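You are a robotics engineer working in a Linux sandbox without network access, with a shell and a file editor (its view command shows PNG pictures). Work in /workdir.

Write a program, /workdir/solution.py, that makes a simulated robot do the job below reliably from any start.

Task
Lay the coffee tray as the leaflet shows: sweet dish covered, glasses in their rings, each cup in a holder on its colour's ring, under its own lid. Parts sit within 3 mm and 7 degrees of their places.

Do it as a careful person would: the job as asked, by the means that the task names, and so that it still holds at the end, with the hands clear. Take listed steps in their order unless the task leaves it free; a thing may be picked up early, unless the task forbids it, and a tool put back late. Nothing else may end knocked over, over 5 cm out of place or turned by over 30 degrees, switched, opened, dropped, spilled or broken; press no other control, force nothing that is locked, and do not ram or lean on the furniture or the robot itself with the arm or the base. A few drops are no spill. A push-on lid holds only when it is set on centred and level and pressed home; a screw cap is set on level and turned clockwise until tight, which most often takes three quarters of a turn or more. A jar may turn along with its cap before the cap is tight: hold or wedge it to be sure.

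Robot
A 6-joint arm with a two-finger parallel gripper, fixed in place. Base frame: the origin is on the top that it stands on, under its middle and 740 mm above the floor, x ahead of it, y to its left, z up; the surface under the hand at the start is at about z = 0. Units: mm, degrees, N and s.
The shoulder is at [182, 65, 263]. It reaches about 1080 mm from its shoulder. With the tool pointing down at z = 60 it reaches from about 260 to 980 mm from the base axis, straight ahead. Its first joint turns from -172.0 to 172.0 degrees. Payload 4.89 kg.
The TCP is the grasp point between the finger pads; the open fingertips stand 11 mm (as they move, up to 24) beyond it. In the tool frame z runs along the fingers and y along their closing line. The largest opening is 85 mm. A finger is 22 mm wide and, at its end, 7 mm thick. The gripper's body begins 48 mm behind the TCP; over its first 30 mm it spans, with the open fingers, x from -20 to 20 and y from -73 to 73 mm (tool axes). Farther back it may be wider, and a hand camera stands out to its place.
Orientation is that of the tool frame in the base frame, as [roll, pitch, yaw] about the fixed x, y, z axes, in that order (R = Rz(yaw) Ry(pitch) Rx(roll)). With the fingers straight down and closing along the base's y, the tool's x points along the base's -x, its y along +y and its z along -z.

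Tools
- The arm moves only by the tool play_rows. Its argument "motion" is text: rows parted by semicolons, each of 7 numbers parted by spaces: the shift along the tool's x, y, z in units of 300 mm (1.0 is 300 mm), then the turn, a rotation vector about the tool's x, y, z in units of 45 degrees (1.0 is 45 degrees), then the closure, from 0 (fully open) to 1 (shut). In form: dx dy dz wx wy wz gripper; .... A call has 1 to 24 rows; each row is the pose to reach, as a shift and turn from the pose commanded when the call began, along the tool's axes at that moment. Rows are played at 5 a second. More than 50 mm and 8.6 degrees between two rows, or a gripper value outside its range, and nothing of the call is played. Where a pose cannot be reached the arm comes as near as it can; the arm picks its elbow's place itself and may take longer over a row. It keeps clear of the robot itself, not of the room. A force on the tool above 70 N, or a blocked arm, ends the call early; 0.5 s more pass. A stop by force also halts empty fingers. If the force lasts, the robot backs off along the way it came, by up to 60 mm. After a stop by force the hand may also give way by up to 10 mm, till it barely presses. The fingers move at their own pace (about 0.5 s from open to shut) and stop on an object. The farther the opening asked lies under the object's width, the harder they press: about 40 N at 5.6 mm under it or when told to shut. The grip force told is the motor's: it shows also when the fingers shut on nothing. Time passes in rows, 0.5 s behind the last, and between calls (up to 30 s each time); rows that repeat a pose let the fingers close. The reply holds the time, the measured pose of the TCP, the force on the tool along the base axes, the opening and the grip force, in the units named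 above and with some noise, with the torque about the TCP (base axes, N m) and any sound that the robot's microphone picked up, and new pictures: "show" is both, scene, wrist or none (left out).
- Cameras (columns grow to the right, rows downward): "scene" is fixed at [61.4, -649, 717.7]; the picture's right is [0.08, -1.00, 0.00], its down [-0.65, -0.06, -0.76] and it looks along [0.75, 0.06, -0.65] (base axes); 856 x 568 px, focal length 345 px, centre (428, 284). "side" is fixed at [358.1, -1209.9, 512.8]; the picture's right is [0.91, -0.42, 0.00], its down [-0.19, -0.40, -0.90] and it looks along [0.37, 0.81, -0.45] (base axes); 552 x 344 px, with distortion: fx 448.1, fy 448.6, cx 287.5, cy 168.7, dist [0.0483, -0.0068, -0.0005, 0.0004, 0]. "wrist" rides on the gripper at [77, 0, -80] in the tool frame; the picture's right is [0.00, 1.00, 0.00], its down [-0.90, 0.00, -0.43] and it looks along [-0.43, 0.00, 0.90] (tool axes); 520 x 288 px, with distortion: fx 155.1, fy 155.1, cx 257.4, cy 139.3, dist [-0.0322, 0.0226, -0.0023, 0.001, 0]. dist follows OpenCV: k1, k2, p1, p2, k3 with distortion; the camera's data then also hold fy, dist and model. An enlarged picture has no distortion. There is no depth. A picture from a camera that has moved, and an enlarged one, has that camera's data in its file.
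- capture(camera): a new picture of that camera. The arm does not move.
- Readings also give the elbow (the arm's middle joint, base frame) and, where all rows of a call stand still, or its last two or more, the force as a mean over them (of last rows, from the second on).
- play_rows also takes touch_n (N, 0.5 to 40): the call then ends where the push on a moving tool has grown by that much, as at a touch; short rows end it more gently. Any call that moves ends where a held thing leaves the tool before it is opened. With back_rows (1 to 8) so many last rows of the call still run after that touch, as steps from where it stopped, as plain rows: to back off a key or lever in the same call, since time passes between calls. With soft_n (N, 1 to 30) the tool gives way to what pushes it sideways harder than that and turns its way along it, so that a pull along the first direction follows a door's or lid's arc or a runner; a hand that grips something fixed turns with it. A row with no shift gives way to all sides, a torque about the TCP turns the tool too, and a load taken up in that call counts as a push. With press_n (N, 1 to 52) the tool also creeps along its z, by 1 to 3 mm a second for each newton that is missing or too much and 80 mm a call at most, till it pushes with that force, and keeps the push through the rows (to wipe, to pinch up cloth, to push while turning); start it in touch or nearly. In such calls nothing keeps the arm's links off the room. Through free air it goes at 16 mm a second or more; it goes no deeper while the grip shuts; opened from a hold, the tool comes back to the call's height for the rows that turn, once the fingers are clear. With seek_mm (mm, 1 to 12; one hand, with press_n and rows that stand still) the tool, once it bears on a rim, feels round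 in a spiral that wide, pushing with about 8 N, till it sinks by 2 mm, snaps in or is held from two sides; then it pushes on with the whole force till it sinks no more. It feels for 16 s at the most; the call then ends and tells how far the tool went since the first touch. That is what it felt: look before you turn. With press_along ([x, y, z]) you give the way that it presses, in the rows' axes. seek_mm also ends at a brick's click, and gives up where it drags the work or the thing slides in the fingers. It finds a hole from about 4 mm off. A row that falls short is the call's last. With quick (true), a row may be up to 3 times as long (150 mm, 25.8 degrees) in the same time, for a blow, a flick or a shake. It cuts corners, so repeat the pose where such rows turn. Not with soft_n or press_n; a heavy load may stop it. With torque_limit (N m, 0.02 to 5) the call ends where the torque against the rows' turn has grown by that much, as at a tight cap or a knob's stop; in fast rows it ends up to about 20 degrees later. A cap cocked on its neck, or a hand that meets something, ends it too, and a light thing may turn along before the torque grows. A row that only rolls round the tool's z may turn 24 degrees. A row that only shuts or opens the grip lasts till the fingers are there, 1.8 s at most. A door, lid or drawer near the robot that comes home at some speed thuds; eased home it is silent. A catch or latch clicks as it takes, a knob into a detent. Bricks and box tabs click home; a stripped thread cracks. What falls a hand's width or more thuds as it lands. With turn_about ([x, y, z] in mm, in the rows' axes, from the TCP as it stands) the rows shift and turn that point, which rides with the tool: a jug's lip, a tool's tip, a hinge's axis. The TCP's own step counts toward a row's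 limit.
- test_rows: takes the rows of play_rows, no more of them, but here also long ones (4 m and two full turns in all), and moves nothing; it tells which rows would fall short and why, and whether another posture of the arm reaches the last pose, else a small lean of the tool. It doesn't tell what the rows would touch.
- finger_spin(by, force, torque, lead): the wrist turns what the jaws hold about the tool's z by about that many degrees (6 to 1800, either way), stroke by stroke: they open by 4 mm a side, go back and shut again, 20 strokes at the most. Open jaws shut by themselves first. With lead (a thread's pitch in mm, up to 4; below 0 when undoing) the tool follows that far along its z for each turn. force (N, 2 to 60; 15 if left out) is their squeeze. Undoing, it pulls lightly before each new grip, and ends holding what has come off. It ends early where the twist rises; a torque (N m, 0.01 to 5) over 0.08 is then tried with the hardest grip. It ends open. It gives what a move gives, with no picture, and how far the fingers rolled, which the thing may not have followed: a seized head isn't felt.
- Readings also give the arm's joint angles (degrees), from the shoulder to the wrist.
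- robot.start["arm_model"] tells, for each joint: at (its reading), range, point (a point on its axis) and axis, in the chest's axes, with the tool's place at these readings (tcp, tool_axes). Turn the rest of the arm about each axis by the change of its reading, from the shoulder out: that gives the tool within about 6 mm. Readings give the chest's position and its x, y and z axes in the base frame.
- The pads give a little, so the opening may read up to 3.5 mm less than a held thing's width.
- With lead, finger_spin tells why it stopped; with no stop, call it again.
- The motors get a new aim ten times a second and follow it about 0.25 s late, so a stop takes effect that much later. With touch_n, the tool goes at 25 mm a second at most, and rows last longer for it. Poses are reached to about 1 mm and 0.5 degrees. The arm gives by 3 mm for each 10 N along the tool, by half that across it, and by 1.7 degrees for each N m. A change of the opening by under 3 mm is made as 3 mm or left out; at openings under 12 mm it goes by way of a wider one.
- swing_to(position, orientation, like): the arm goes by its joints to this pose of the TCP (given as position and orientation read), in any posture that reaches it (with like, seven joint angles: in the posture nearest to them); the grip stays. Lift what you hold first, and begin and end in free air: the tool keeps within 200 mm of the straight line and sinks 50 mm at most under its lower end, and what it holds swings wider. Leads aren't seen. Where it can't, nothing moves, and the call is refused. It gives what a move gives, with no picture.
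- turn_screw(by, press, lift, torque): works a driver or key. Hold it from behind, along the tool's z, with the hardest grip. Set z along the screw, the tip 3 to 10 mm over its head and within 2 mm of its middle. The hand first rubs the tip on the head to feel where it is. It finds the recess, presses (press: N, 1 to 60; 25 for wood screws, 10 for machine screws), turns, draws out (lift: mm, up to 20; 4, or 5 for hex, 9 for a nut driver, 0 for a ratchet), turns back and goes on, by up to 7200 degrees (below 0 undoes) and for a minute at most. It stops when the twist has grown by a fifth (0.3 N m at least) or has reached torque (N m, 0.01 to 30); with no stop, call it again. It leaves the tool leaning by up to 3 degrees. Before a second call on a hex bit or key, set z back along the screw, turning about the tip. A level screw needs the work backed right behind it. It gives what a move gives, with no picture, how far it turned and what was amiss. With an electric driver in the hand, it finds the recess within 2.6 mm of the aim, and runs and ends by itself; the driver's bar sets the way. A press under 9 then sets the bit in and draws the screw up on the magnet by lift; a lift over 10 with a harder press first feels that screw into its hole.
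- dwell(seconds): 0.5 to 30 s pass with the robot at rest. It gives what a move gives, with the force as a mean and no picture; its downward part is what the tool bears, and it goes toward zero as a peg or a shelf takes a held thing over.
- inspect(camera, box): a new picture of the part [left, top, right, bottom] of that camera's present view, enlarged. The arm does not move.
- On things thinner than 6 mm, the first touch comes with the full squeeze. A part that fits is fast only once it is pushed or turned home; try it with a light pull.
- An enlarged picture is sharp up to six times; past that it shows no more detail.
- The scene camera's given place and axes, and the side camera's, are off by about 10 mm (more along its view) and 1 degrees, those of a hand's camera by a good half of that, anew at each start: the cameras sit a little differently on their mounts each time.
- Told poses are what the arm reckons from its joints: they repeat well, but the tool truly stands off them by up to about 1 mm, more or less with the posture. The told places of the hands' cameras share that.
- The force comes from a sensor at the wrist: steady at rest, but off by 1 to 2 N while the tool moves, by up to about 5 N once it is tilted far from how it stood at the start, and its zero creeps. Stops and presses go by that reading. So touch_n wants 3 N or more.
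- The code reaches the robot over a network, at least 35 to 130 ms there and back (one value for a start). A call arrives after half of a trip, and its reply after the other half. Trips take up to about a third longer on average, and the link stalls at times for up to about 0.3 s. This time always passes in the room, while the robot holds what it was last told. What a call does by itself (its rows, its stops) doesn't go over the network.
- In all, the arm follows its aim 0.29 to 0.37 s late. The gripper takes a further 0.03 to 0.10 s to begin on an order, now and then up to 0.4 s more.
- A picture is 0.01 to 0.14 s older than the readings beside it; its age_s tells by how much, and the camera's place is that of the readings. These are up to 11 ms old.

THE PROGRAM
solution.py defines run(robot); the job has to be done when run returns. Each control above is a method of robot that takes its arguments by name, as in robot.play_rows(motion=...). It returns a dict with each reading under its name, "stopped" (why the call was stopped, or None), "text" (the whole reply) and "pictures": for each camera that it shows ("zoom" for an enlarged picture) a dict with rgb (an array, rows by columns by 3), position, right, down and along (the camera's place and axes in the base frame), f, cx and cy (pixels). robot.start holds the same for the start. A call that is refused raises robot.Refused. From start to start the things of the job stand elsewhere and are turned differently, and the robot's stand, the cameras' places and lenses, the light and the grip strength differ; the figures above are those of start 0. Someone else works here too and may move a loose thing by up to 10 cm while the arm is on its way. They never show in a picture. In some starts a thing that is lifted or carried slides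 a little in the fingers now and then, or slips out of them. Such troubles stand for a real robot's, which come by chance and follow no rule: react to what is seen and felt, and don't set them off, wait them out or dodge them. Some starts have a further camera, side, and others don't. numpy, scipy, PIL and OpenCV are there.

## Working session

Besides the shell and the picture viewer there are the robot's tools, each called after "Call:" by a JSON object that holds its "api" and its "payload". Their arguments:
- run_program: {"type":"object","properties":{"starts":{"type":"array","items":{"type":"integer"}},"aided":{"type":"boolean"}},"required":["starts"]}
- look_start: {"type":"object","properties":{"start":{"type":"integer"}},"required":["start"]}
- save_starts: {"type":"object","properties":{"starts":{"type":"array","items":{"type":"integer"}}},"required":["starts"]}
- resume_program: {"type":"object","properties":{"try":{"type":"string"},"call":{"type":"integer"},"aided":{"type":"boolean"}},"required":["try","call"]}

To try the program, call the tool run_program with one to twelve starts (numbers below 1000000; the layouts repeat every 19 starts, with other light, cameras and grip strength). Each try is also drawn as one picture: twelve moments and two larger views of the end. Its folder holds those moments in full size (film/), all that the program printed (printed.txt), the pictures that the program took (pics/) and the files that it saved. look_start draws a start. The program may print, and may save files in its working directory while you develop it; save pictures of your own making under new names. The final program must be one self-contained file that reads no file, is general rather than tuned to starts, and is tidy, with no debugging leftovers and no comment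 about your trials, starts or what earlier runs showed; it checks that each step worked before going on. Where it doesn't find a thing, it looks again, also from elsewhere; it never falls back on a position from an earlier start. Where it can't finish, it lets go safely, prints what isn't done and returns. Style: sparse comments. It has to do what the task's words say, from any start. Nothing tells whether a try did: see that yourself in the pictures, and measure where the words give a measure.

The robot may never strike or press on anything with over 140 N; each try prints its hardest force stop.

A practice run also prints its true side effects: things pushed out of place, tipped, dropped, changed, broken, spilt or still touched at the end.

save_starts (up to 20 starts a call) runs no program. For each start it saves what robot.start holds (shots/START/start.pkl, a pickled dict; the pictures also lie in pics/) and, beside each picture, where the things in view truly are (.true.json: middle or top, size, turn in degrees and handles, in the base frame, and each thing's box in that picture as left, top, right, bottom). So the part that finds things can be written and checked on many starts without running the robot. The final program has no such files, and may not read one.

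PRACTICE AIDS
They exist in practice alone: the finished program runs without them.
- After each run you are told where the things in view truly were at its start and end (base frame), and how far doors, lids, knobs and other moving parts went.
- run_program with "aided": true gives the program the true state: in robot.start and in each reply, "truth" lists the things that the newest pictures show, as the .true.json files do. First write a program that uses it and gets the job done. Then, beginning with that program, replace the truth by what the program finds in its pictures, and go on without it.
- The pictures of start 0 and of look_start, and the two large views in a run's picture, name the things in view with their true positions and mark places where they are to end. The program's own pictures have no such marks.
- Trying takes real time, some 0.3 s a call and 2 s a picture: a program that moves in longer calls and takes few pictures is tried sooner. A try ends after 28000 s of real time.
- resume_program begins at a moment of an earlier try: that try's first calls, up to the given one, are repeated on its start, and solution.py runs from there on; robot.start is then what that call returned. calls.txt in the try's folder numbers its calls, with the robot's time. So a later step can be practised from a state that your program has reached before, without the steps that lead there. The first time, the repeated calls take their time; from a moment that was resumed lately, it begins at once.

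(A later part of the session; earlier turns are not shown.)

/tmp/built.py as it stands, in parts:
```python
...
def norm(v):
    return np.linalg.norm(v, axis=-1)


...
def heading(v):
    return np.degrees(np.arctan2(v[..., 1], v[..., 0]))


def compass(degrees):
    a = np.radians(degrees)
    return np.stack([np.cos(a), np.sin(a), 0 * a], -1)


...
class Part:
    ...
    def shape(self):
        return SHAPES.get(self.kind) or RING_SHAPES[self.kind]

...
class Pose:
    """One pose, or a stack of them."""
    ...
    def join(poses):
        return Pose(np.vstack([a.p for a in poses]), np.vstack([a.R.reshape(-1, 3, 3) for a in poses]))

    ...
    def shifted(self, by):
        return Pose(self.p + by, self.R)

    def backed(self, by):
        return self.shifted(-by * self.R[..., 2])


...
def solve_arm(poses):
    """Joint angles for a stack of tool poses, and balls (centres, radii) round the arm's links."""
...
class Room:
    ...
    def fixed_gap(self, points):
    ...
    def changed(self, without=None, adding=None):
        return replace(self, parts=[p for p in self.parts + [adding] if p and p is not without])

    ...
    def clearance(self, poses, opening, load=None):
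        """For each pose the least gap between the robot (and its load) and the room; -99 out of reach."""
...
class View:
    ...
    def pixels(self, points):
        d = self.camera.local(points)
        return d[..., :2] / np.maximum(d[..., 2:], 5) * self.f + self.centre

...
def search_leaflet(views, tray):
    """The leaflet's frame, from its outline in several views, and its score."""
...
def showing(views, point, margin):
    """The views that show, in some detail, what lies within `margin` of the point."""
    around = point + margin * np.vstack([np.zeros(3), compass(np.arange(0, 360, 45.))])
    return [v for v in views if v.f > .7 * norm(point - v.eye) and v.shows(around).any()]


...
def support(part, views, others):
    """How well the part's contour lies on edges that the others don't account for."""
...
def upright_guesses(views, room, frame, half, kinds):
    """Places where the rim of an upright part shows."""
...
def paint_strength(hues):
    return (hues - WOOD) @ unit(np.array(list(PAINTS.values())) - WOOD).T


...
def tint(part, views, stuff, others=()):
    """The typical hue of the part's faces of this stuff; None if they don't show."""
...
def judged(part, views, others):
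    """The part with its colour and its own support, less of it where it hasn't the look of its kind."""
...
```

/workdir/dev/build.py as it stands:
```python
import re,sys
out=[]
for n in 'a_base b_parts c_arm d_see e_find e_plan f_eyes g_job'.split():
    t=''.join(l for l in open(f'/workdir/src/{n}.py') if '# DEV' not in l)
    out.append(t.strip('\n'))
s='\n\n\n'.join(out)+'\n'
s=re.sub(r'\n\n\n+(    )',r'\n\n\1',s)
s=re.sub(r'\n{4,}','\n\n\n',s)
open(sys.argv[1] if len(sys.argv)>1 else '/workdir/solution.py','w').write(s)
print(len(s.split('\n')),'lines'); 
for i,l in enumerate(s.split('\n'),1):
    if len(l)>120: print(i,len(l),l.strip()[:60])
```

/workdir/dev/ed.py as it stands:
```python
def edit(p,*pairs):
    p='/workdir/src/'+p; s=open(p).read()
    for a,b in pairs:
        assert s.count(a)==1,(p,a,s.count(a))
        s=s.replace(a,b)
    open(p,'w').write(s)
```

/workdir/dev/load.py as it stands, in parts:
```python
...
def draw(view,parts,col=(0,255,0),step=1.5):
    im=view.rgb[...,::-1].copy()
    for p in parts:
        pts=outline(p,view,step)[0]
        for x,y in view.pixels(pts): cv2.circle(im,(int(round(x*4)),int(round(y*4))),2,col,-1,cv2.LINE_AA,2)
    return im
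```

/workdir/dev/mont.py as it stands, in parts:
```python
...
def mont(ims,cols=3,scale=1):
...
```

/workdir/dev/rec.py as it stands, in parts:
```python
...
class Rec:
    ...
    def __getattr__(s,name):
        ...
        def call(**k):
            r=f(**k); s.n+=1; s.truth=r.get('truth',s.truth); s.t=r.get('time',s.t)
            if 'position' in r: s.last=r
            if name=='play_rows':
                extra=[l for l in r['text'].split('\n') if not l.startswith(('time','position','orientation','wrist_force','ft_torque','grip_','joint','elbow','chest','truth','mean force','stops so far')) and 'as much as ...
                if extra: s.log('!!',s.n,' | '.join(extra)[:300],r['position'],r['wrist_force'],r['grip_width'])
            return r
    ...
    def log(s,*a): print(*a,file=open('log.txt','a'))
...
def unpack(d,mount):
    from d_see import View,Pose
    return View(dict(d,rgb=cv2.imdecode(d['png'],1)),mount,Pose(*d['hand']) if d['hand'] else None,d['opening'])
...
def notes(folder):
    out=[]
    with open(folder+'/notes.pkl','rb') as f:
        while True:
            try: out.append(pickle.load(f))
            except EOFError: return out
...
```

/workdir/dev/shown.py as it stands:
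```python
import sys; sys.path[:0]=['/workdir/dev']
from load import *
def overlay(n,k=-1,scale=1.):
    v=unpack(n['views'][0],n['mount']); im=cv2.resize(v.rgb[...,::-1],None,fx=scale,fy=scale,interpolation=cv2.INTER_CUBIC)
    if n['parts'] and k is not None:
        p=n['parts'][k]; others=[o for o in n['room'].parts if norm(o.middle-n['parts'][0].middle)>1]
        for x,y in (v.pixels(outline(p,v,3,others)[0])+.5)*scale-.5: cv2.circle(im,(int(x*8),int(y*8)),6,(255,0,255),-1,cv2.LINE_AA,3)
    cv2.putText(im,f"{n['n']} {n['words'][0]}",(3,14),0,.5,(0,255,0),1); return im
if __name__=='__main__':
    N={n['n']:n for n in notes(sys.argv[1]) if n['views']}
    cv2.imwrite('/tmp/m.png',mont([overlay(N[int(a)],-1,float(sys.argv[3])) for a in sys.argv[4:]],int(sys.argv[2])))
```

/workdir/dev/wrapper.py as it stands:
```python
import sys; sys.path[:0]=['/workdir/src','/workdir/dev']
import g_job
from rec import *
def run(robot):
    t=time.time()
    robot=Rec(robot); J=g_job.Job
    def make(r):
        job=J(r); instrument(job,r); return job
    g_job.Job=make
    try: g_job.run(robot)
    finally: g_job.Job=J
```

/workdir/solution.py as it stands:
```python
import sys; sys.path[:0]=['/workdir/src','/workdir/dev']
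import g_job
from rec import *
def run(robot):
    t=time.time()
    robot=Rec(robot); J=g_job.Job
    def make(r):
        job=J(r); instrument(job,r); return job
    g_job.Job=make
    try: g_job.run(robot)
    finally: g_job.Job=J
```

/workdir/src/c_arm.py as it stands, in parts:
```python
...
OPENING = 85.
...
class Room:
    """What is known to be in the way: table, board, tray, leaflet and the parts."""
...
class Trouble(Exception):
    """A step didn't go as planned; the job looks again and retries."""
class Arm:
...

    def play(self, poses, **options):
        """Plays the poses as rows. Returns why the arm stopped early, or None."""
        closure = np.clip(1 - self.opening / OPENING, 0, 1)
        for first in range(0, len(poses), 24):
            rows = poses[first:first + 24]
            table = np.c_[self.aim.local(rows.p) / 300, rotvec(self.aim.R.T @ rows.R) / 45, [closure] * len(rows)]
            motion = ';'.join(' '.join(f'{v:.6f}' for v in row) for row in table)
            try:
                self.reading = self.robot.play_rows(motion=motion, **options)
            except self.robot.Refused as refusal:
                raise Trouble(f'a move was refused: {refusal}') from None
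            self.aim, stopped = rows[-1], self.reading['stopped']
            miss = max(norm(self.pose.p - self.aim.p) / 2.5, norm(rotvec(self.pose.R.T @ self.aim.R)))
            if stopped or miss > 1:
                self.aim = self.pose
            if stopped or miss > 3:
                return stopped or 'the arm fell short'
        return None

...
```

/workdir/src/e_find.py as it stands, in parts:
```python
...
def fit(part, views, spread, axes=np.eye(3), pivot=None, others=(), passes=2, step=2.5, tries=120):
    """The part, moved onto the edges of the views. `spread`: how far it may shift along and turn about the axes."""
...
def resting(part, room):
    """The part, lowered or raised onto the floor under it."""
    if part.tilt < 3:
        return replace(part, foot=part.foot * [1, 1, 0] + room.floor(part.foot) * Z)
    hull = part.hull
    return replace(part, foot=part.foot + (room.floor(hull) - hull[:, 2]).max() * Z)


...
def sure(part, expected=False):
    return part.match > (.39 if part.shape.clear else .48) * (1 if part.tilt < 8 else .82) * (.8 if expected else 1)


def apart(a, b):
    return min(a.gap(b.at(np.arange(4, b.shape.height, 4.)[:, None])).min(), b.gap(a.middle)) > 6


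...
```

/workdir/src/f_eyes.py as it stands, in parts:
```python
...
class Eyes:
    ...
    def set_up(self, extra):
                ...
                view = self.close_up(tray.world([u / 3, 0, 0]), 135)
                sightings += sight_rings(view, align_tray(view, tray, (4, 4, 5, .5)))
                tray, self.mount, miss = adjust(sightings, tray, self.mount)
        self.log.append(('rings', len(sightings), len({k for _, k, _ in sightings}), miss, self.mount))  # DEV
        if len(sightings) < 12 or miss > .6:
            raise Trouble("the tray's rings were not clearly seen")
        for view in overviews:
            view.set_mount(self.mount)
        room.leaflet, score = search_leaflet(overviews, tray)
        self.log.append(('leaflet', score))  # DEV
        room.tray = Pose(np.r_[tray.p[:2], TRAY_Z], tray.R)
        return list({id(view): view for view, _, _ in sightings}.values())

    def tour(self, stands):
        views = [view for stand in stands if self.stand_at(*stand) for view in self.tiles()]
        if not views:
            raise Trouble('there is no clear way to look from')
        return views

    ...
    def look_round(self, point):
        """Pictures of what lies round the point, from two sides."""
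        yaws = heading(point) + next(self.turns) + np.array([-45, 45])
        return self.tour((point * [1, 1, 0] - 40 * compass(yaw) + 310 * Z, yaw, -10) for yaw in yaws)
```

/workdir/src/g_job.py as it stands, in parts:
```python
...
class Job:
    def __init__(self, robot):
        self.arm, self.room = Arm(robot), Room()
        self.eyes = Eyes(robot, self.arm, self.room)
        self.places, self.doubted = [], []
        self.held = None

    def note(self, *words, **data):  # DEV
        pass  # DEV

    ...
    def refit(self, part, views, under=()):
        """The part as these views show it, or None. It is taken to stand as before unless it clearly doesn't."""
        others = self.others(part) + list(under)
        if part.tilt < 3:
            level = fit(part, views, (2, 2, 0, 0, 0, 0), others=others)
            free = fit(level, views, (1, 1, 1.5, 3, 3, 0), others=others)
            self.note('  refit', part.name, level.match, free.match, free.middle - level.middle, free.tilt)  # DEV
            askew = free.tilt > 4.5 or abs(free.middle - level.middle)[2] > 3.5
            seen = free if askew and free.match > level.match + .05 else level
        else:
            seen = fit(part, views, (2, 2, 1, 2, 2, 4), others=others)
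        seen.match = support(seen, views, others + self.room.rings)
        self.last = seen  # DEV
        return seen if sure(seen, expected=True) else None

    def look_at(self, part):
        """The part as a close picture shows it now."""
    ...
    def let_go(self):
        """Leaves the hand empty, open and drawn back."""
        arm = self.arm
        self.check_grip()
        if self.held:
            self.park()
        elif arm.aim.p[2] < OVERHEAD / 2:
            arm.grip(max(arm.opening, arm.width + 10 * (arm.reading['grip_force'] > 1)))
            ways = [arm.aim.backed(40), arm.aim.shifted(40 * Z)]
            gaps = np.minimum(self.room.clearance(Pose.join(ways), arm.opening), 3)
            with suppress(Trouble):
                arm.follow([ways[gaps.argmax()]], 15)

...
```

```bash
cd /workdir && cat src/e_find.py
```

```text
from d_see import *  # DEV


# ---------------------------------------------------------------- finding the parts

def unhidden(points, eye, others):
    """Which of the points no other part hides from the eye."""
    keep = np.ones(len(points), bool)
    for other in others:
        way = eye - points.mean(0)
        along = np.clip(dot(other.middle - points.mean(0), way) / dot(way, way), 0, 1)
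        if not other.shape.clear and norm(points.mean(0) + along * way - other.middle) < 80:
            frame = other.frame
            keep &= ~other.shape.hides(frame.local(points), frame.local(eye), last=130)
    return keep


def coded(view, points, tangents, step):
    """Edge codes for contour points, shortened where the points crowd in the picture."""
    pixels = view.pixels(points)
    code = edge_code(view.pixels(points + .1 * tangents) - pixels)
    near = np.exp(-cdist(pixels, pixels, 'sqeuclidean') / (.6 * step * view.scale(points.mean(0))) ** 2)
    return code / (near * np.maximum(code @ code.T, 0)).sum(1, keepdims=True)


def outline(part, view, step, others=()):
    """The part's contour as far as this view shows it: points, their edge codes, and the share shown."""
    frame = part.frame
    points, tangents = part.shape.contour(frame.local(view.eye), step)
    points, tangents = frame.world(points), tangents @ frame.R.T
    keep = view.shows(points) & unhidden(points, view.eye, others)
    return points[keep], coded(view, points, tangents, step)[keep], keep.mean()


def showing(views, point, margin):
    """The views that show, in some detail, what lies within `margin` of the point."""
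    around = point + margin * np.vstack([np.zeros(3), compass(np.arange(0, 360, 45.))])
    return [v for v in views if v.f > .7 * norm(point - v.eye) and v.shows(around).any()]


def fit(part, views, spread, axes=np.eye(3), pivot=None, others=(), passes=2, step=2.5, tries=120):
    """The part, moved onto the edges of the views. `spread`: how far it may shift along and turn about the axes."""
    spread = np.array(spread, float)
    views = showing(views, part.middle, part.shape.radius)
    for _ in range(passes):
        seen = [(v, *outline(part, v, step, others)) for v in views]
        seen = [s[:3] for s in seen if s[3] > .12]
        if not seen:
            return replace(part, match=0.)
        centre = part.middle if pivot is None else pivot
        count = sum(norm(code).sum() for _, _, code in seen) + 40 / step

        def moved(q):
            return Pose(centre + q[..., :3] @ axes.T, turn(q[..., 3:] @ axes.T))

        def score(q, sigma):
            blur, motion = min(.45 * max(sigma[:3].max(), sigma[3:].max() * .4), 3.), moved(q)
            return sum(dot(v.edges(v.pixels(motion.world(points - centre)), blur * v.scale(centre)), code).sum(1)
                       for v, points, code in seen) / count

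        best = climb(score, spread, 7, tries)
        part = replace(part.carried(Pose(centre, np.eye(3)), moved(best)), match=score(best[None], 0 * spread)[0])
        spread = np.minimum(spread, [1.2] * 3 + [2.5] * 3)
    return part


def support(part, views, others):
    """How well the part's contour lies on edges that the others don't account for."""
    total, count = 0, 16
    for view in showing(views, part.middle, part.shape.radius):
        points, code, shown = outline(part, view, 2.5, others)
        if shown > .12:
            pixels, scale = view.pixels(points), view.scale(part.middle)
            for other in others:
                if norm(view.pixels(other.middle) - view.pixels(part.middle)) < 90 * scale:
                    theirs, their_code, _ = outline(other, view, 1.5)
                    near = cdist(pixels, view.pixels(theirs)) < 1.2 * scale + .5
                    code = code * ~(near & (unit(code) @ unit(their_code).T > .6)).any(1, keepdims=True)
            total, count = total + dot(view.edges(pixels), code).sum(), count + norm(code).sum()
    return total / count


def resting(part, room):
    """The part, lowered or raised onto the floor under it."""
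    if part.tilt < 3:
        return replace(part, foot=part.foot * [1, 1, 0] + room.floor(part.foot) * Z)
    hull = part.hull
    return replace(part, foot=part.foot + (room.floor(hull) - hull[:, 2]).max() * Z)


def peaks(scores, size, least, most):
    """Indices of the highest local peaks."""
    at = np.argwhere((scores == ndimage.maximum_filter(scores, size)) & (scores > least))
    return [tuple(k) for k in at[np.argsort(-scores[tuple(at.T)])[:most]]]


def upright_guesses(views, room, frame, half, kinds):
    """Places where the rim of an upright part shows."""
    step, guesses = 1.5, []
    for kind, floor in product(kinds, (BOARD_Z + 1, 0)):
        radius, height = SHAPES[kind].rim
        points = plane(frame, half, step, floor + height)
        votes, seen = np.zeros((2,) + points.shape[:2], np.float32)
        for view in views:
            shown = np.argwhere(view.shows(points[::8, ::8]) & (view.f > .7 * norm(points[::8, ::8] - view.eye)))
            if len(shown) > 8:
                (j0, i0), (j1, i1) = np.maximum(8 * shown.min(0) - 24, 0), 8 * shown.max(0) + 24
                v, s = circle_votes(*view.on_plane(points[j0:j1, i0:i1]), radius / step, 1.)
                votes[j0:j1, i0:i1] += v
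                seen[j0:j1, i0:i1] += s
        votes = votes / (seen + .4) * (abs(room.floor(points) - floor) < 6)
        guesses += [resting(Part(kind, points[k], Z, match=votes[k]), room) for k in peaks(votes, 13, .2, 30)]
    return guesses


def paint_strength(hues):
    return (hues - WOOD) @ unit(np.array(list(PAINTS.values())) - WOOD).T


def looks_like(hues, stuff, kind):
    if stuff == 'paint':
        return paint_strength(hues).max(-1) > (.42 if kind == 'lid' else .22)
    return norm(hues - GOLD) < .25 if stuff == 'gold' else norm(hues - GREY) < (.42 if stuff == 'glass' else .3)


def standing_out(views, room, points, kind):
    """Which points, in most views that show them, have a hue of this kind of part and not the floor's."""
    shown = np.array([v.shows(points) & (v.f > .7 * norm(points - v.eye)) for v in views])
    hues = np.vstack([view.soft_hues(points[these]) for view, these in zip(views, shown)])
    which = np.nonzero(shown)[1]
    odd = np.any([looks_like(hues, stuff, '') for stuff in SHAPES[kind].stuffs], 0)
    floors = room.floor(points)[which]
    for floor in np.unique(floors):
        here = floors == floor
        odd[here] &= norm(hues[here] - np.median(hues[here], 0)) > .075
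    return np.bincount(which, odd, len(points)) > .6 * shown.sum(0)


def lying_guesses(views, room, middles, kind):
    """Toppled parts, with their middles at some of these points, whose contours show best."""
    shape, guesses = SHAPES[kind], []
    squares = np.unique(middles[:, :2] // 70, axis=0, return_inverse=True)[1].ravel()
    for group in (middles[squares == k] for k in np.unique(squares)):
        near, best = showing(views, group.mean(0), 30), []
        for tilt, yaw in product(shape.rests, range(0, 360, 15)):
            axis = turn(tilt * compass(yaw)) @ Z
            part = Part(kind, group.mean(0) - axis * shape.height / 2, axis)
            frame, hull, shifts = part.frame, part.hull, group - part.middle
            hull = hull[np.argsort(hull[:, 2])[:24]] + shifts[:, None]
            shifts[:, 2] += (room.floor(hull) - hull[..., 2]).max(1)
            total, count = np.zeros(len(group)), 15
            for view in near:
                points, tangents = shape.template(frame.local(view.eye))
                points = frame.world(points)
                code, pixels = coded(view, points, tangents @ frame.R.T, 6), view.pixels(points + shifts[:, None])
                total += np.einsum('pnk,nk->p', view.edges(pixels, 1.5 * view.scale(part.foot)), code)
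                count = count + sample(view.free, pixels) @ norm(code)
            k = np.argmax(total / count)
            best.append(replace(part, foot=part.foot + shifts[k], match=(total / count)[k]))
        guesses += sorted(best, key=lambda p: -p.match)[:4]
    return sorted(guesses, key=lambda p: -p.match)


def tint(part, views, stuff, others=()):
    """The typical hue of the part's faces of this stuff; None if they don't show."""
    samples = [np.zeros((0, 2))]
    for view in showing(views, part.middle, part.shape.radius):
        points = part.frame.world(part.shape.surface(part.frame.local(view.eye), stuff))
        if len(points):
            points = points[view.shows(points) & unhidden(points, view.eye, others)]
        if len(points):
            samples.append(view.hues(points))
    samples = np.vstack(samples)
    if stuff == 'paint':  # glaze seen at a slant mirrors the table
        samples = samples[np.argsort(norm(samples - WOOD))[int(.6 * len(samples)):]]
    return np.median(samples, 0) if len(samples) > 5 else None


def judged(part, views, others):
    """The part with its colour and its own support, less of it where it hasn't the look of its kind."""
    part = replace(part, match=support(part, views, others))
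    for stuff in part.shape.stuffs:
        hue = tint(part, views, stuff, others)
        if hue is not None:
            part.match *= 1 if looks_like(hue, stuff, part.kind) else .6
            if stuff == 'paint':
                part.colour = list(PAINTS)[paint_strength(hue).argmax()]
    return part


def sure(part, expected=False):
    return part.match > (.39 if part.shape.clear else .48) * (1 if part.tilt < 8 else .82) * (.8 if expected else 1)


def apart(a, b):
    return min(a.gap(b.at(np.arange(4, b.shape.height, 4.)[:, None])).min(), b.gap(a.middle)) > 6


def lacking(parts):
    """How many of each sort are not among these parts."""
    return Counter(SET) - Counter((p.kind, p.colour) for p in parts)


def search_parts(views, room, centre, half, doubted=()):
    """Parts of the set within `half` of `centre`, besides the known ones. Doubted sightings count for less."""
    frame, known, found = Pose(centre, room.tray.R), room.parts, []

    def admit(candidates):
        for part in candidates:
            if part.match > .25 and all(apart(part, other) for other in known + found):
                part = judged(part, views, known + found + room.rings)
                part.match *= .88 ** sum(d.kind == part.kind and norm(d.middle - part.middle) < 6
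                                         and angle(d.axis, part.axis) < 15 for d in doubted)
                yield part

    def keep(candidates):
        for part in sorted(admit(candidates), key=lambda p: -p.match):
            if sure(part) and lacking(known + found)[part.kind, part.colour] \
                    and all(apart(part, other) for other in known + found):
                found.append(part)

    def kinds():
        return sorted({kind for kind, _ in lacking(known + found)})

    guesses = [g for g in upright_guesses(views, room, frame, half, kinds()) if all(apart(g, k) for k in known)]
    keep([fit(g, views, (2, 2, 0, 0, 0, 0), others=known, passes=1, step=4, tries=48) for g in guesses])
    middles = plane(frame, half, 4, 0).reshape(-1, 3)
    middles[:, 2] = room.floor(middles) + 22
    for kind in kinds():
        likely = standing_out(views, room, middles, kind) & (room.fixed_gap(middles) > 10)
        for part in known + found:
            likely &= part.gap(middles) > 12
        guesses = lying_guesses(views, room, middles[likely], kind)[:24]
        keep([fit(g, views, (3, 3, 1.5, 5, 5, 7), others=known + found, step=4) for g in guesses])
    return found
```

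```bash
cd /workdir && cat dev/load.py; cat > /tmp/t87.py <<'E'
import sys; sys.path[:0]=['/workdir/dev']
from load import *
N=notes('runs/036_start87')
n=[n for n in N if n['n']==390 and n['views']][0]
room=n['room']; hand=Pose(*n['views'][0]['hand'])
print(hand.p, hand.R[:,2])
ways=Pose.join([hand,hand.backed(20),hand.backed(40),hand.shifted(20*Z),hand.shifted(40*Z)])
j,c,r=solve_arm(ways); print(j.round(1)); print(room.clearance(ways,64)); print((room.fixed_gap(c)-r).min(1))
print(room.leaflet.p,room.leaflet.R[:,1], room.tray.p)
print(c[2].round(), (room.fixed_gap(c)-r)[2].round())
E
python /tmp/t87.py; python dev/shown.py runs/036_start87 4 1 381 384 388 390
```

```text
import sys; sys.path[:0]=['/workdir/src','/workdir/dev']
from g_job import *; from rec import *; from mont import mont
np.set_printoptions(suppress=True,precision=2,linewidth=200)
STARTS=[0,1,4,7,8,9,11,14,15,16]
def load(s,key='views'):
    d=pickle.load(open(f'/workdir/runs/006_start{s}/survey.pkl','rb'))
    room=Room(); room.tray=Pose(*d['tray']); room.leaflet=Pose(*d['leaflet']); room.board=Pose(*d['board'])
    return d,room,[unpack(v,d['mount']) for v in d[key]]
def kind_of(n):
    return 'holder' if 'holder' in n else 'lid' if 'lid' in n else 'cup' if 'porcelain' in n else 'glass' if 'glass' in n else None
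def truth_at(d,p,key='truth'):
    T=[t for t in d[key] if kind_of(t['name'])]
    t=min(T,key=lambda t:norm(np.array(t['centre'])[:2]-p[:2])); return t,np.array(t['centre'])-p
def draw(view,parts,col=(0,255,0),step=1.5):
    im=view.rgb[...,::-1].copy()
    for p in parts:
        pts=outline(p,view,step)[0]
        for x,y in view.pixels(pts): cv2.circle(im,(int(round(x*4)),int(round(y*4))),2,col,-1,cv2.LINE_AA,2)
    return im
[ 813.  -115.4  114.4] [-0.46  0.34 -0.82]
[[-21.5  71.6  22.5  60.   81.7  18.6]
 [-21.7  76.8   9.5  52.2  81.8  18.5]
 [-21.9  80.4   0.   46.2  81.9  18.3]
 [-21.5  71.2  20.3  57.5  81.7  18.6]
 [-21.5  71.2  17.5  54.6  81.7  18.6]]
[ 35.38 -99.   -99.    37.88 -99.  ]
[ 35.38  -0.14 -24.56  37.88  38.01]
[ 542.32 -197.28    0.  ] [-0.68  0.73  0.  ] [ 654.95 -316.04   16.  ]
[[ 525. -179.  348.]
 [ 562. -194.  354.]
 [ 599. -209.  361.]
 [ 635. -224.  368.]
 [ 672. -238.  375.]
 [ 709. -253.  381.]
 [ 746. -268.  388.]
 [ 783. -283.  395.]
 [ 473. -160.  338.]
 [ 491. -114.  338.]
 [ 461.  -42.  329.]
 [ 474.  -10.  329.]
 [ 248.   73.  288.]
 [ 271.   64.  292.]
 [ 294.   55.  296.]
 [ 318.   45.  301.]
 [ 341.   36.  305.]
 [ 364.   27.  309.]
 [ 387.   17.  314.]
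 [ 411.    8.  318.]
 [ 808. -306.  400.]
 [ 821. -273.  400.]
 [ 840. -225.  400.]
 [ 859. -177.  400.]
 [ 848. -172.  416.]
 [ 898. -192.  379.]
 [ 944. -211.  345.]
 [ 957. -220.  368.]
 [ 925. -197.  313.]
 [ 903. -181.  273.]] [ 93. 128. 162. 197. 231. 266. 300. 321.  34.  26. -25. -19. 192. 175. 152. 130. 109.  90.  71.  52. 304. 304. 320. 312. 313. 311. 277. 295. 248. 208.]
```

View /workdir/runs/036_start87/film.png

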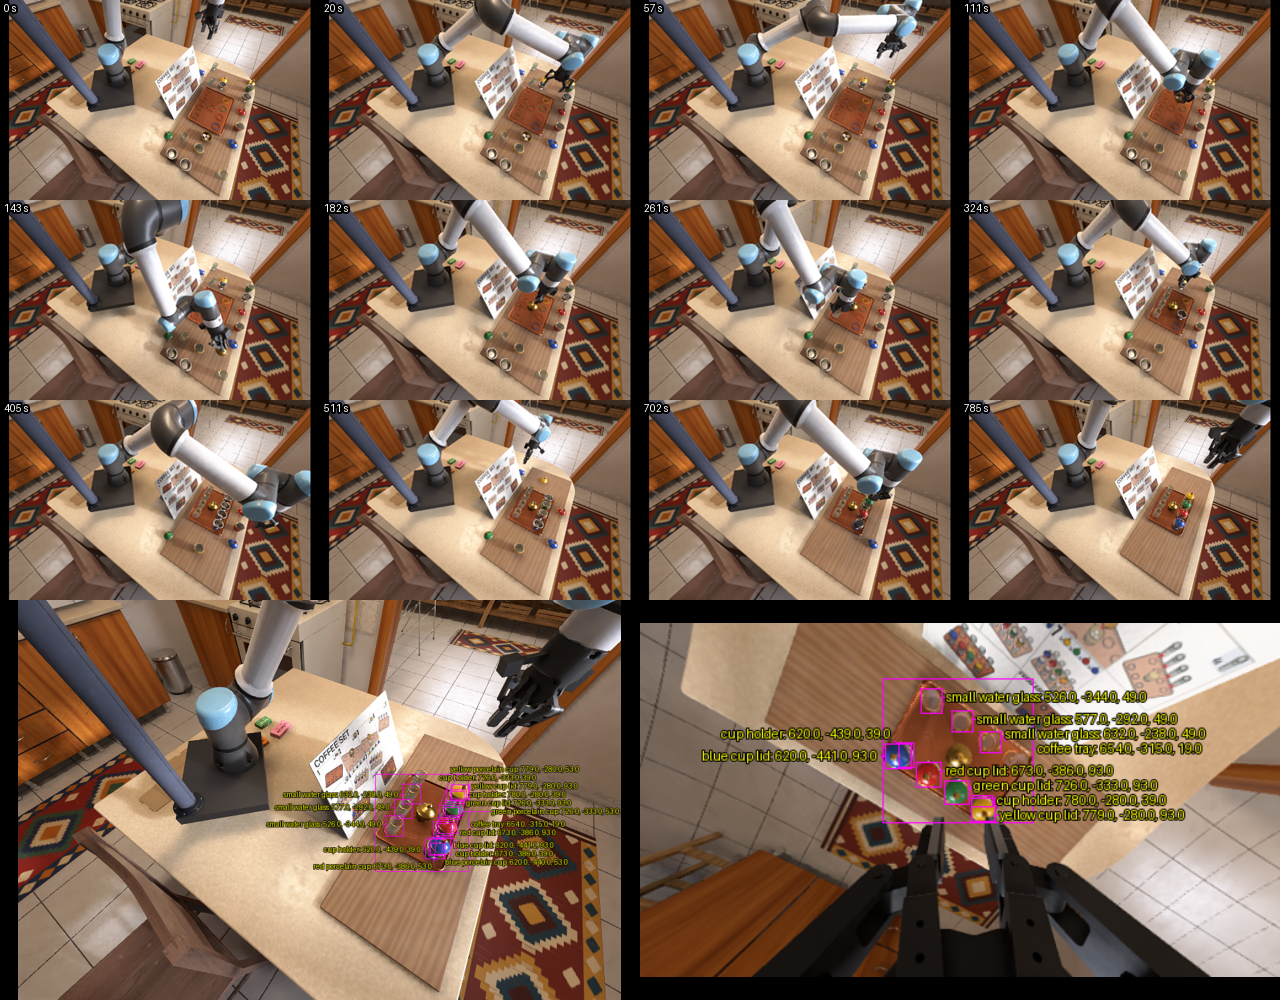

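```bash
cd /workdir && grep -v 'hardest press' runs/036_start84/log.txt | awk '/MOVE blue cup/{f=1} f' | grep -v '  refit' | head -70 | cut -c1-200; cat runs/036_start84/printed.txt
```

```text
MOVE blue cup [1014.2 -172.5 12.0] 0.00 lean 21.00 cost 3.00 True #344 t486
look blue cup [0.2 -0.1 0.0] 0.00 0.66 #346 t489
look blue cup [0.2 -1.1 0.0] 0.00 0.07 #349 t492
TROUBLE the blue cup is not where it was #349 t492
stock 18 {} #362 t505

MOVE blue cup [927.0 -110.2 17.9] 53.02 lean 50.00 cost 2.00 False #362 t505
look blue cup [7.5 -5.3 -2.7] 40.64 0.19 #365 t520
TROUBLE the blue cup is not where it was #365 t520
stock 18 {} #378 t533

MOVE blue cup [928.8 -129.7 30.1] 78.81 lean 90.00 cost 3.60 False #378 t533
look blue cup [-0.7 1.2 -2.1] 82.33 0.41 #380 t544
TROUBLE the blue cup has moved #380 t544
stock 18 {} #397 t567

MOVE blue cup [928.2 -129.3 29.2] 79.29 lean 90.00 cost 3.60 False #397 t567
look blue cup [0.3 1.3 -0.7] 84.74 0.42 #399 t573
look blue cup [-1.1 -1.3 0.1] 82.58 0.38 #402 t576
grip 49.96 48.30 20.60 [-1.2 -0.8 0.3] #405 t580
carry [28.9 73.0 73.0 73.0 56.0] len 139.26 #406 t582
held [-3.1 -0.9 -0.0] 0.30 free [-5.1 -1.2 2.8] 1.71 0.45 #410 t587
held [-3.1 -2.7 0.0] 0.35 free [-1.1 -2.4 -1.2] 1.75 0.38 #413 t593
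touch True [-0.4 -5.1 -2.0] [-1.0 -1.0 1.3] #413 t593
look blue cup [-2.8 0.6 -5.4] 79.31 0.36 #417 t597

MOVE blue cup [807.3 -63.8 25.6] 79.31 lean 60.00 cost 3.40 False #417 t597
look blue cup [-6.0 -0.9 3.2] 85.74 0.28 #419 t600
TROUBLE the blue cup is not where it was #419 t600
stock 18 {} #435 t616

MOVE blue cup [846.5 -77.4 16.5] 35.69 lean -21.00 cost 3.50 True #435 t616
look blue cup [-0.9 2.2 -4.8] 29.82 0.36 #437 t626
TROUBLE the blue cup has moved #437 t626
stock 18 {} #449 t636

MOVE blue cup [836.1 -75.5 10.5] 17.71 lean 0.00 cost 0.00 True #449 t636
look blue cup [-6.2 2.6 -3.2] 4.37 0.51 #451 t639
TROUBLE the blue cup has moved #451 t639
stock 18 {} #463 t649

MOVE blue cup [829.1 -74.5 10.5] 8.16 lean 0.00 cost 0.00 True #463 t649
look blue cup [-3.9 -0.5 0.3] 2.19 0.65 #465 t653
look blue cup [-0.8 0.5 0.0] 2.19 0.64 #468 t655
grip 49.96 50.40 32.70 [-1.2 -0.6 0.5] #471 t660
carry [31.4 105.1 105.1 105.1 102.0] len 372.43 #472 t662
held [1.2 1.4 -0.0] 0.63 free [2.1 2.1 -0.9] 2.16 0.67 #476 t667
seat holder [-0.1 -0.4 0.0] 0.71 #477 t667
held [-1.0 -0.1 0.0] 0.62 free [0.3 1.7 -0.9] 3.24 0.67 #480 t674
touch True [1.5 0.7 0.1] [-1.6 -0.5 1.2] #480 t674
look blue cup [-2.5 -0.1 0.0] 0.00 0.67 #484 t678

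MOVE yellow cup [796.1 -481.2 12.0] 0.00 lean 0.00 cost 0.00 True #484 t678
look yellow cup [-0.4 0.7 0.0] 0.00 0.67 #486 t680
look yellow cup [0.1 0.2 0.0] 0.00 0.69 #489 t682
grip 49.96 50.40 33.30 [-0.9 -0.4 0.6] #492 t687
carry [32.7 102.5 102.5 101.7] len 240.77 #493 t688
held [0.1 0.6 0.0] 0.69 free [-0.1 0.9 0.2] 0.74 0.71 #497 t697
seat holder [0.4 -0.4 0.0] 0.73 #498 t697
held [0.2 0.0 0.0] 0.66 free [0.3 0.7 0.1] 1.22 0.68 #501 t703
touch True [0.3 -0.3 0.5] [-1.2 -0.3 1.2] #501 t703
look yellow cup [0.1 0.4 0.0] 0.00 0.67 #505 t708

MOVE red lid [938.0 -219.0 12.0] 0.00 lean 7.00 cost 1.00 True #505 t708
look red lid [-0.9 -0.2 0.0] 0.00 0.67 #507 t711
look red lid [0.4 0.1 0.0] 0.00 0.64 #510 t714
grip 13.80 13.50 22.70 [-1.3 -0.6 1.0] #513 t718
carry [32.0 102.4 102.4 117.1] len 258.83 #514 t720
held [0.6 0.0 -0.0] 0.61 free [0.4 0.2 0.4] 0.28 0.59 #518 t729
seat red cup [0.7 -0.1 0.0] 0.67 #519 t729
the blue cup is not where it was
the blue cup is not where it was
the blue cup has moved
the blue cup is not where it was
the blue cup has moved
the blue cup has moved
the tray is laid
real 994 cpu 102 ['255', '172']
```

```bash
cd /workdir && python dev/shown.py runs/036_start84 5 1 346 349 365 380 399 402 410 413 417 419 437 451 465; python -c "
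import cv2; im=cv2.imread('/tmp/m.png'); print(im.shape); s=1400/im.shape[1]; cv2.imwrite('/tmp/m.png',cv2.resize(im,None,fx=s,fy=s,interpolation=cv2.INTER_AREA))"
```

```text
(867, 2600, 3)
```

View /tmp/m.png

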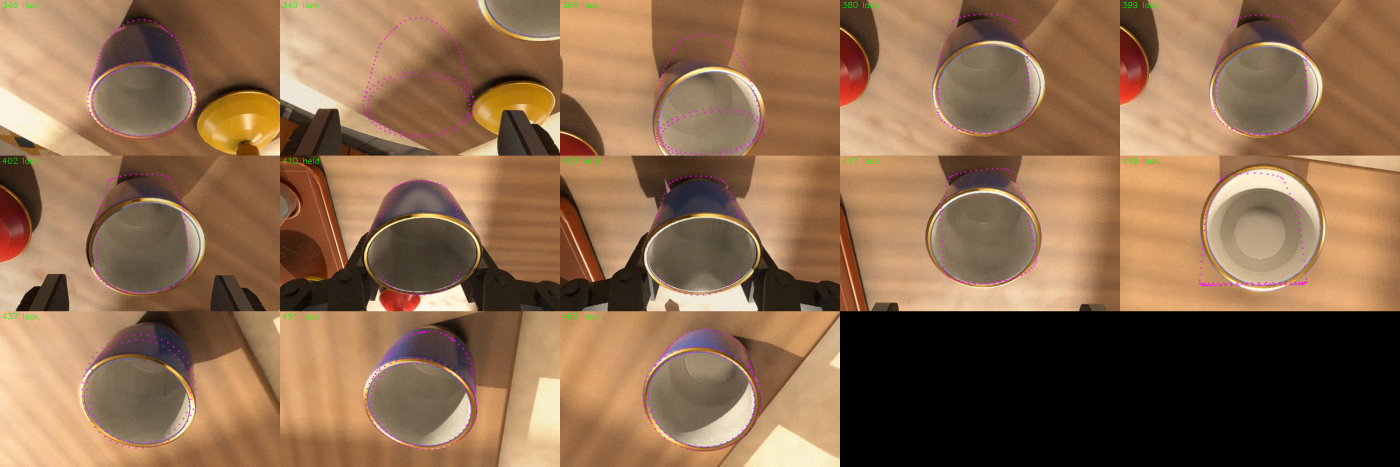

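```bash
cd /workdir && cat > /tmp/t84.py <<'E'
import sys; sys.path[:0]=['/workdir/dev']
from load import *
N=notes('runs/036_start84')
ims=[]
for call in (362,378,435):
    n=[n for n in N if n['n']==call and n['words'][0]=='stock'][0]
    room=n['room']; bad=[p for p in room.parts if p.name=='blue cup'][0]; room=room.changed(without=bad)
    views=[unpack(v,n['mount']) for v in n['views']]
    print(call,len(views),bad.middle,bad.tilt,bad.match)
    G=upright_guesses(views,room,Pose(bad.middle,room.tray.R),(190,190),['cup'])
    for g in G:
        if norm(g.middle-bad.middle)<30:
            f=fit(g, views, (2, 2, 0, 0, 0, 0), others=room.parts, passes=1, step=4, tries=48)
            j=judged(f,views,room.parts+room.rings)
            print('  ',g.foot,g.match,f.foot,f.match,support(f,views,room.parts),j.match,j.colour,tint(f,views,'paint',room.parts),tint(f,views,'white',room.parts), paint_strength(tint(f,views,'paint',room.parts)))
            for v in showing(views,f.middle,0):
                x,y=v.pixels(f.middle).astype(int); im=np.pad(draw(v,[f],step=4),((90,90),(90,90),(0,0)))
                ims.append(im[y:y+180,x:x+180])
cv2.imwrite('/tmp/m.png',mont(ims,7))
E
python /tmp/t84.py
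```

```text
362 8 [ 940.66 -123.73   32.37] 53.02425561803361 0.5193607516715357Traceback (most recent call last):
  File "/tmp/t84.py", line 15, in <module>
    print('  ',g.foot,g.match,f.foot,f.match,support(f,views,room.parts),j.match,j.colour,tint(f,views,'paint',room.parts),tint(f,views,'white',room.parts), paint_strength(tint(f,views,'paint',room.parts)))
                                                                                                                                                             ~~~~~~~~~~~~~~^^^^^^^^^^^^^^^^^^^^^^^^^^^^^^^^^^
  File "/workdir/src/e_find.py", line 117, in paint_strength
    return (hues - WOOD) @ unit(np.array(list(PAINTS.values())) - WOOD).T
            ~~~~~^~~~~~
TypeError: unsupported operand type(s) for -: 'NoneType' and 'float'
```

View /tmp/m.png

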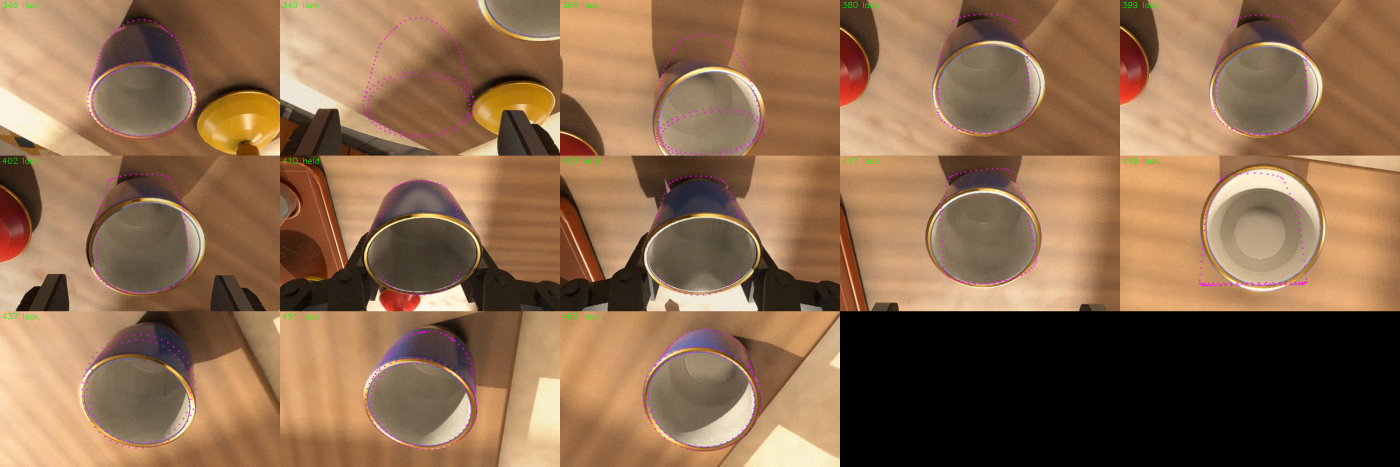

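```bash
cd /workdir && cp -r src /tmp/src_036 && python - <<'E'
import sys; sys.path[:0]=['dev']
from ed import edit
edit('c_arm.py',
("""    def __init__(self, robot):
        self.robot = robot
        self.reading = robot.start
""","""    def __init__(self, robot, room):
        self.robot, self.room = robot, room
        self.reading = robot.start
"""),
("""        closure = np.clip(1 - self.opening / OPENING, 0, 1)
""","""        self.check_way(poses)
        closure = np.clip(1 - self.opening / OPENING, 0, 1)
"""),
("""    def play(self, poses, **options):
""","""    def check_way(self, poses):
        \"\"\"Refuses a way that would stretch the arm straight or bring its links against the furniture.\"\"\"
        joints, links, radii = solve_arm(Pose.join([self.aim, poses]))
        bend, gaps = joints[:, 2], (self.room.fixed_gap(links) - radii).min(1)
        if bend.min() < min(12, bend[0] - 1) or gaps.min() < min(0, gaps[0]) - 3:
            raise Trouble('the arm has no room for this move')

    def play(self, poses, **options):
"""))
edit('g_job.py',
("""        self.arm, self.room = Arm(robot), Room()
""","""        self.room = Room()
        self.arm = Arm(robot, self.room)
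"""),
("""            ways = [arm.aim.backed(40), arm.aim.shifted(40 * Z)]
""","""            ways = [arm.aim.backed(40), arm.aim.shifted(40 * Z), arm.aim]
"""),
("""            seen = fit(part, views, (2, 2, 1, 2, 2, 4), others=others)
""","""            seen = fit(part, views, (2, 2, 1, 2, 2, 4), others=others)
            upright = resting(replace(seen, foot=seen.middle, axis=Z), self.room)
            upright = fit(upright, views, (7, 7, 0, 0, 0, 0), others=others)
            self.note('  refit', part.name, 'lying', seen.match, 'upright', upright.match)  # DEV
            seen = upright if sure(upright) and upright.match > seen.match + .1 else seen
"""))
edit('f_eyes.py',
("""        yaws = heading(point) + next(self.turns) + np.array([-45, 45])
        return self.tour((point * [1, 1, 0] - 40 * compass(yaw) + 310 * Z, yaw, -10) for yaw in yaws)
""","""        yaws = heading(point) + next(self.turns) + np.array([-50, 50])
        return self.tour((point * [1, 1, 0] - 100 * compass(yaw) + 300 * Z, yaw, -2) for yaw in yaws)
"""))
edit('e_find.py',
("""            if sure(part) and lacking(known + found)[part.kind, part.colour] \\
                    and all(apart(part, other) for other in known + found):
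                found.append(part)
""","""            wanted = lacking(known + found)[part.kind, part.colour] or colour_unseen(part)
            if sure(part) and wanted and all(apart(part, other) for other in known + found):
                found.append(part)
"""),
("""    return found
""","""    return [part for part in found if not colour_unseen(part)]
"""),
("""def lacking(parts):
""","""def colour_unseen(part):
    return 'paint' in part.shape.stuffs and not part.colour


def lacking(parts):
"""))
E
sed -i "s/'stops so far'))/'stops so far','hardest press'))/" dev/rec.py; grep -n 'hardest' dev/rec.py | cut -c1-60
python dev/tstock.py 036_start84:362 036_start84:378 036_start84:397 036_start84:435 036_start84:449 036_start84:463 2>&1 | cut -c1-420
```

```text
11:                extra=[l for l in r['text'].split('\n') i
036_start84:362 17 6s {('cup', 'blue'): 1} new [] min {'dish': 0.68, 'cover': 0.55, 'glass': 0.65, 'holder': 0.67, 'cup': 0.64, 'lid': 0.72} lying []
036_start84:378 17 6s {('cup', 'blue'): 1} new [] min {'dish': 0.68, 'cover': 0.55, 'glass': 0.65, 'holder': 0.67, 'cup': 0.64, 'lid': 0.72} lying []
   closely glass
036_start84:397 18 7s {} new ['blue cup [ 533. -276.   20.] t63 m0.44'] min {'dish': 0.68, 'cover': 0.55, 'glass': 0.63, 'holder': 0.67, 'cup': 0.64, 'lid': 0.72} lying [('blue cup', 63, 0.44)]
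   closely glass
036_start84:435 17 7s {('cup', 'blue'): 1} new [] min {'dish': 0.68, 'cover': 0.55, 'glass': 0.56, 'holder': 0.67, 'cup': 0.64, 'lid': 0.6} lying []
036_start84:449 17 7s {('cup', 'blue'): 1} new [] min {'dish': 0.68, 'cover': 0.55, 'glass': 0.65, 'holder': 0.67, 'cup': 0.64, 'lid': 0.6} lying []
036_start84:463 18 1s {} new [] min {'dish': 0.68, 'cover': 0.55, 'glass': 0.65, 'holder': 0.67, 'cup': 0.64, 'lid': 0.63} lying [('blue cup', 13, 0.68)]
```

```bash
cd /workdir && python - <<'E'
import sys; sys.path[:0]=['dev']
from ed import edit
edit('f_eyes.py',
("""        room.leaflet, score = search_leaflet(overviews, tray)
        self.log.append(('leaflet', score))  # DEV
        room.tray =""","""        room.leaflet = search_leaflet(overviews, tray)[0]
        room.tray ="""))
E
python dev/build.py /tmp/final.py; python -m pyflakes /tmp/final.py 2>&1 | head; cat > /tmp/unused.py <<'E'
import ast,re,sys
s=open('/tmp/final.py').read(); t=ast.parse(s)
names=set()
for n in ast.walk(t):
    if isinstance(n,(ast.FunctionDef,ast.ClassDef)): names.add(n.name)
    if isinstance(n,ast.Name) and isinstance(n.ctx,ast.Store): names.add(n.id)
    if isinstance(n,ast.alias): names.add(n.asname or n.name)
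    if isinstance(n,ast.Attribute) and isinstance(n.ctx,ast.Store): names.add(n.attr)
print([n for n in names if len(re.findall(r'\b'+n+r'\b',s))<2])
for f in ast.walk(t):
    if isinstance(f,ast.FunctionDef):
        st={n.id for n in ast.walk(f) if isinstance(n,ast.Name) and isinstance(n.ctx,ast.Store)}|{a.arg for a in f.args.args}
        ld={n.id for n in ast.walk(f) if isinstance(n,ast.Name) and isinstance(n.ctx,ast.Load)}
        if st-ld-{'_','self'}: print(f.name,st-ld-{'_','self'})
E
python /tmp/unused.py; grep -n '#' /tmp/final.py | grep -v -- '-----'; cmp solution.py dev/wrapper.py
```

```text
1833 lines
python3.13: No module named pyflakes
['__len__', '__getitem__']
198:# A hue is (log red/green, log green/blue).
292:# The tray's frame lies in the middle of its floor, y toward the row of glasses.
298:# The leaflet's frame lies in the middle of its lower edge, y toward its back.
300:LEAFLET_NORMALS = np.roll(compass(np.linspace(6, 150, 9)), 1, axis=1)  # round its top edge, from its prop to its face
312:UNSEEN = [((170, 1000), 225), ((170, 300), 45)]  # so far beyond the board's end and side, keep above this height
407:    failed: list = field(default_factory=list)  # poses of the hand that led to trouble
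605:EDGE_UNIT = np.float32(30000)  # edge fields are kept as small integers, as there are many of them
1043:    if stuff == 'paint':  # glaze seen at a slant mirrors the table
1281:        self.turns = cycle((0, 30, -30, 15, -15))  # each new search looks from other sides
```

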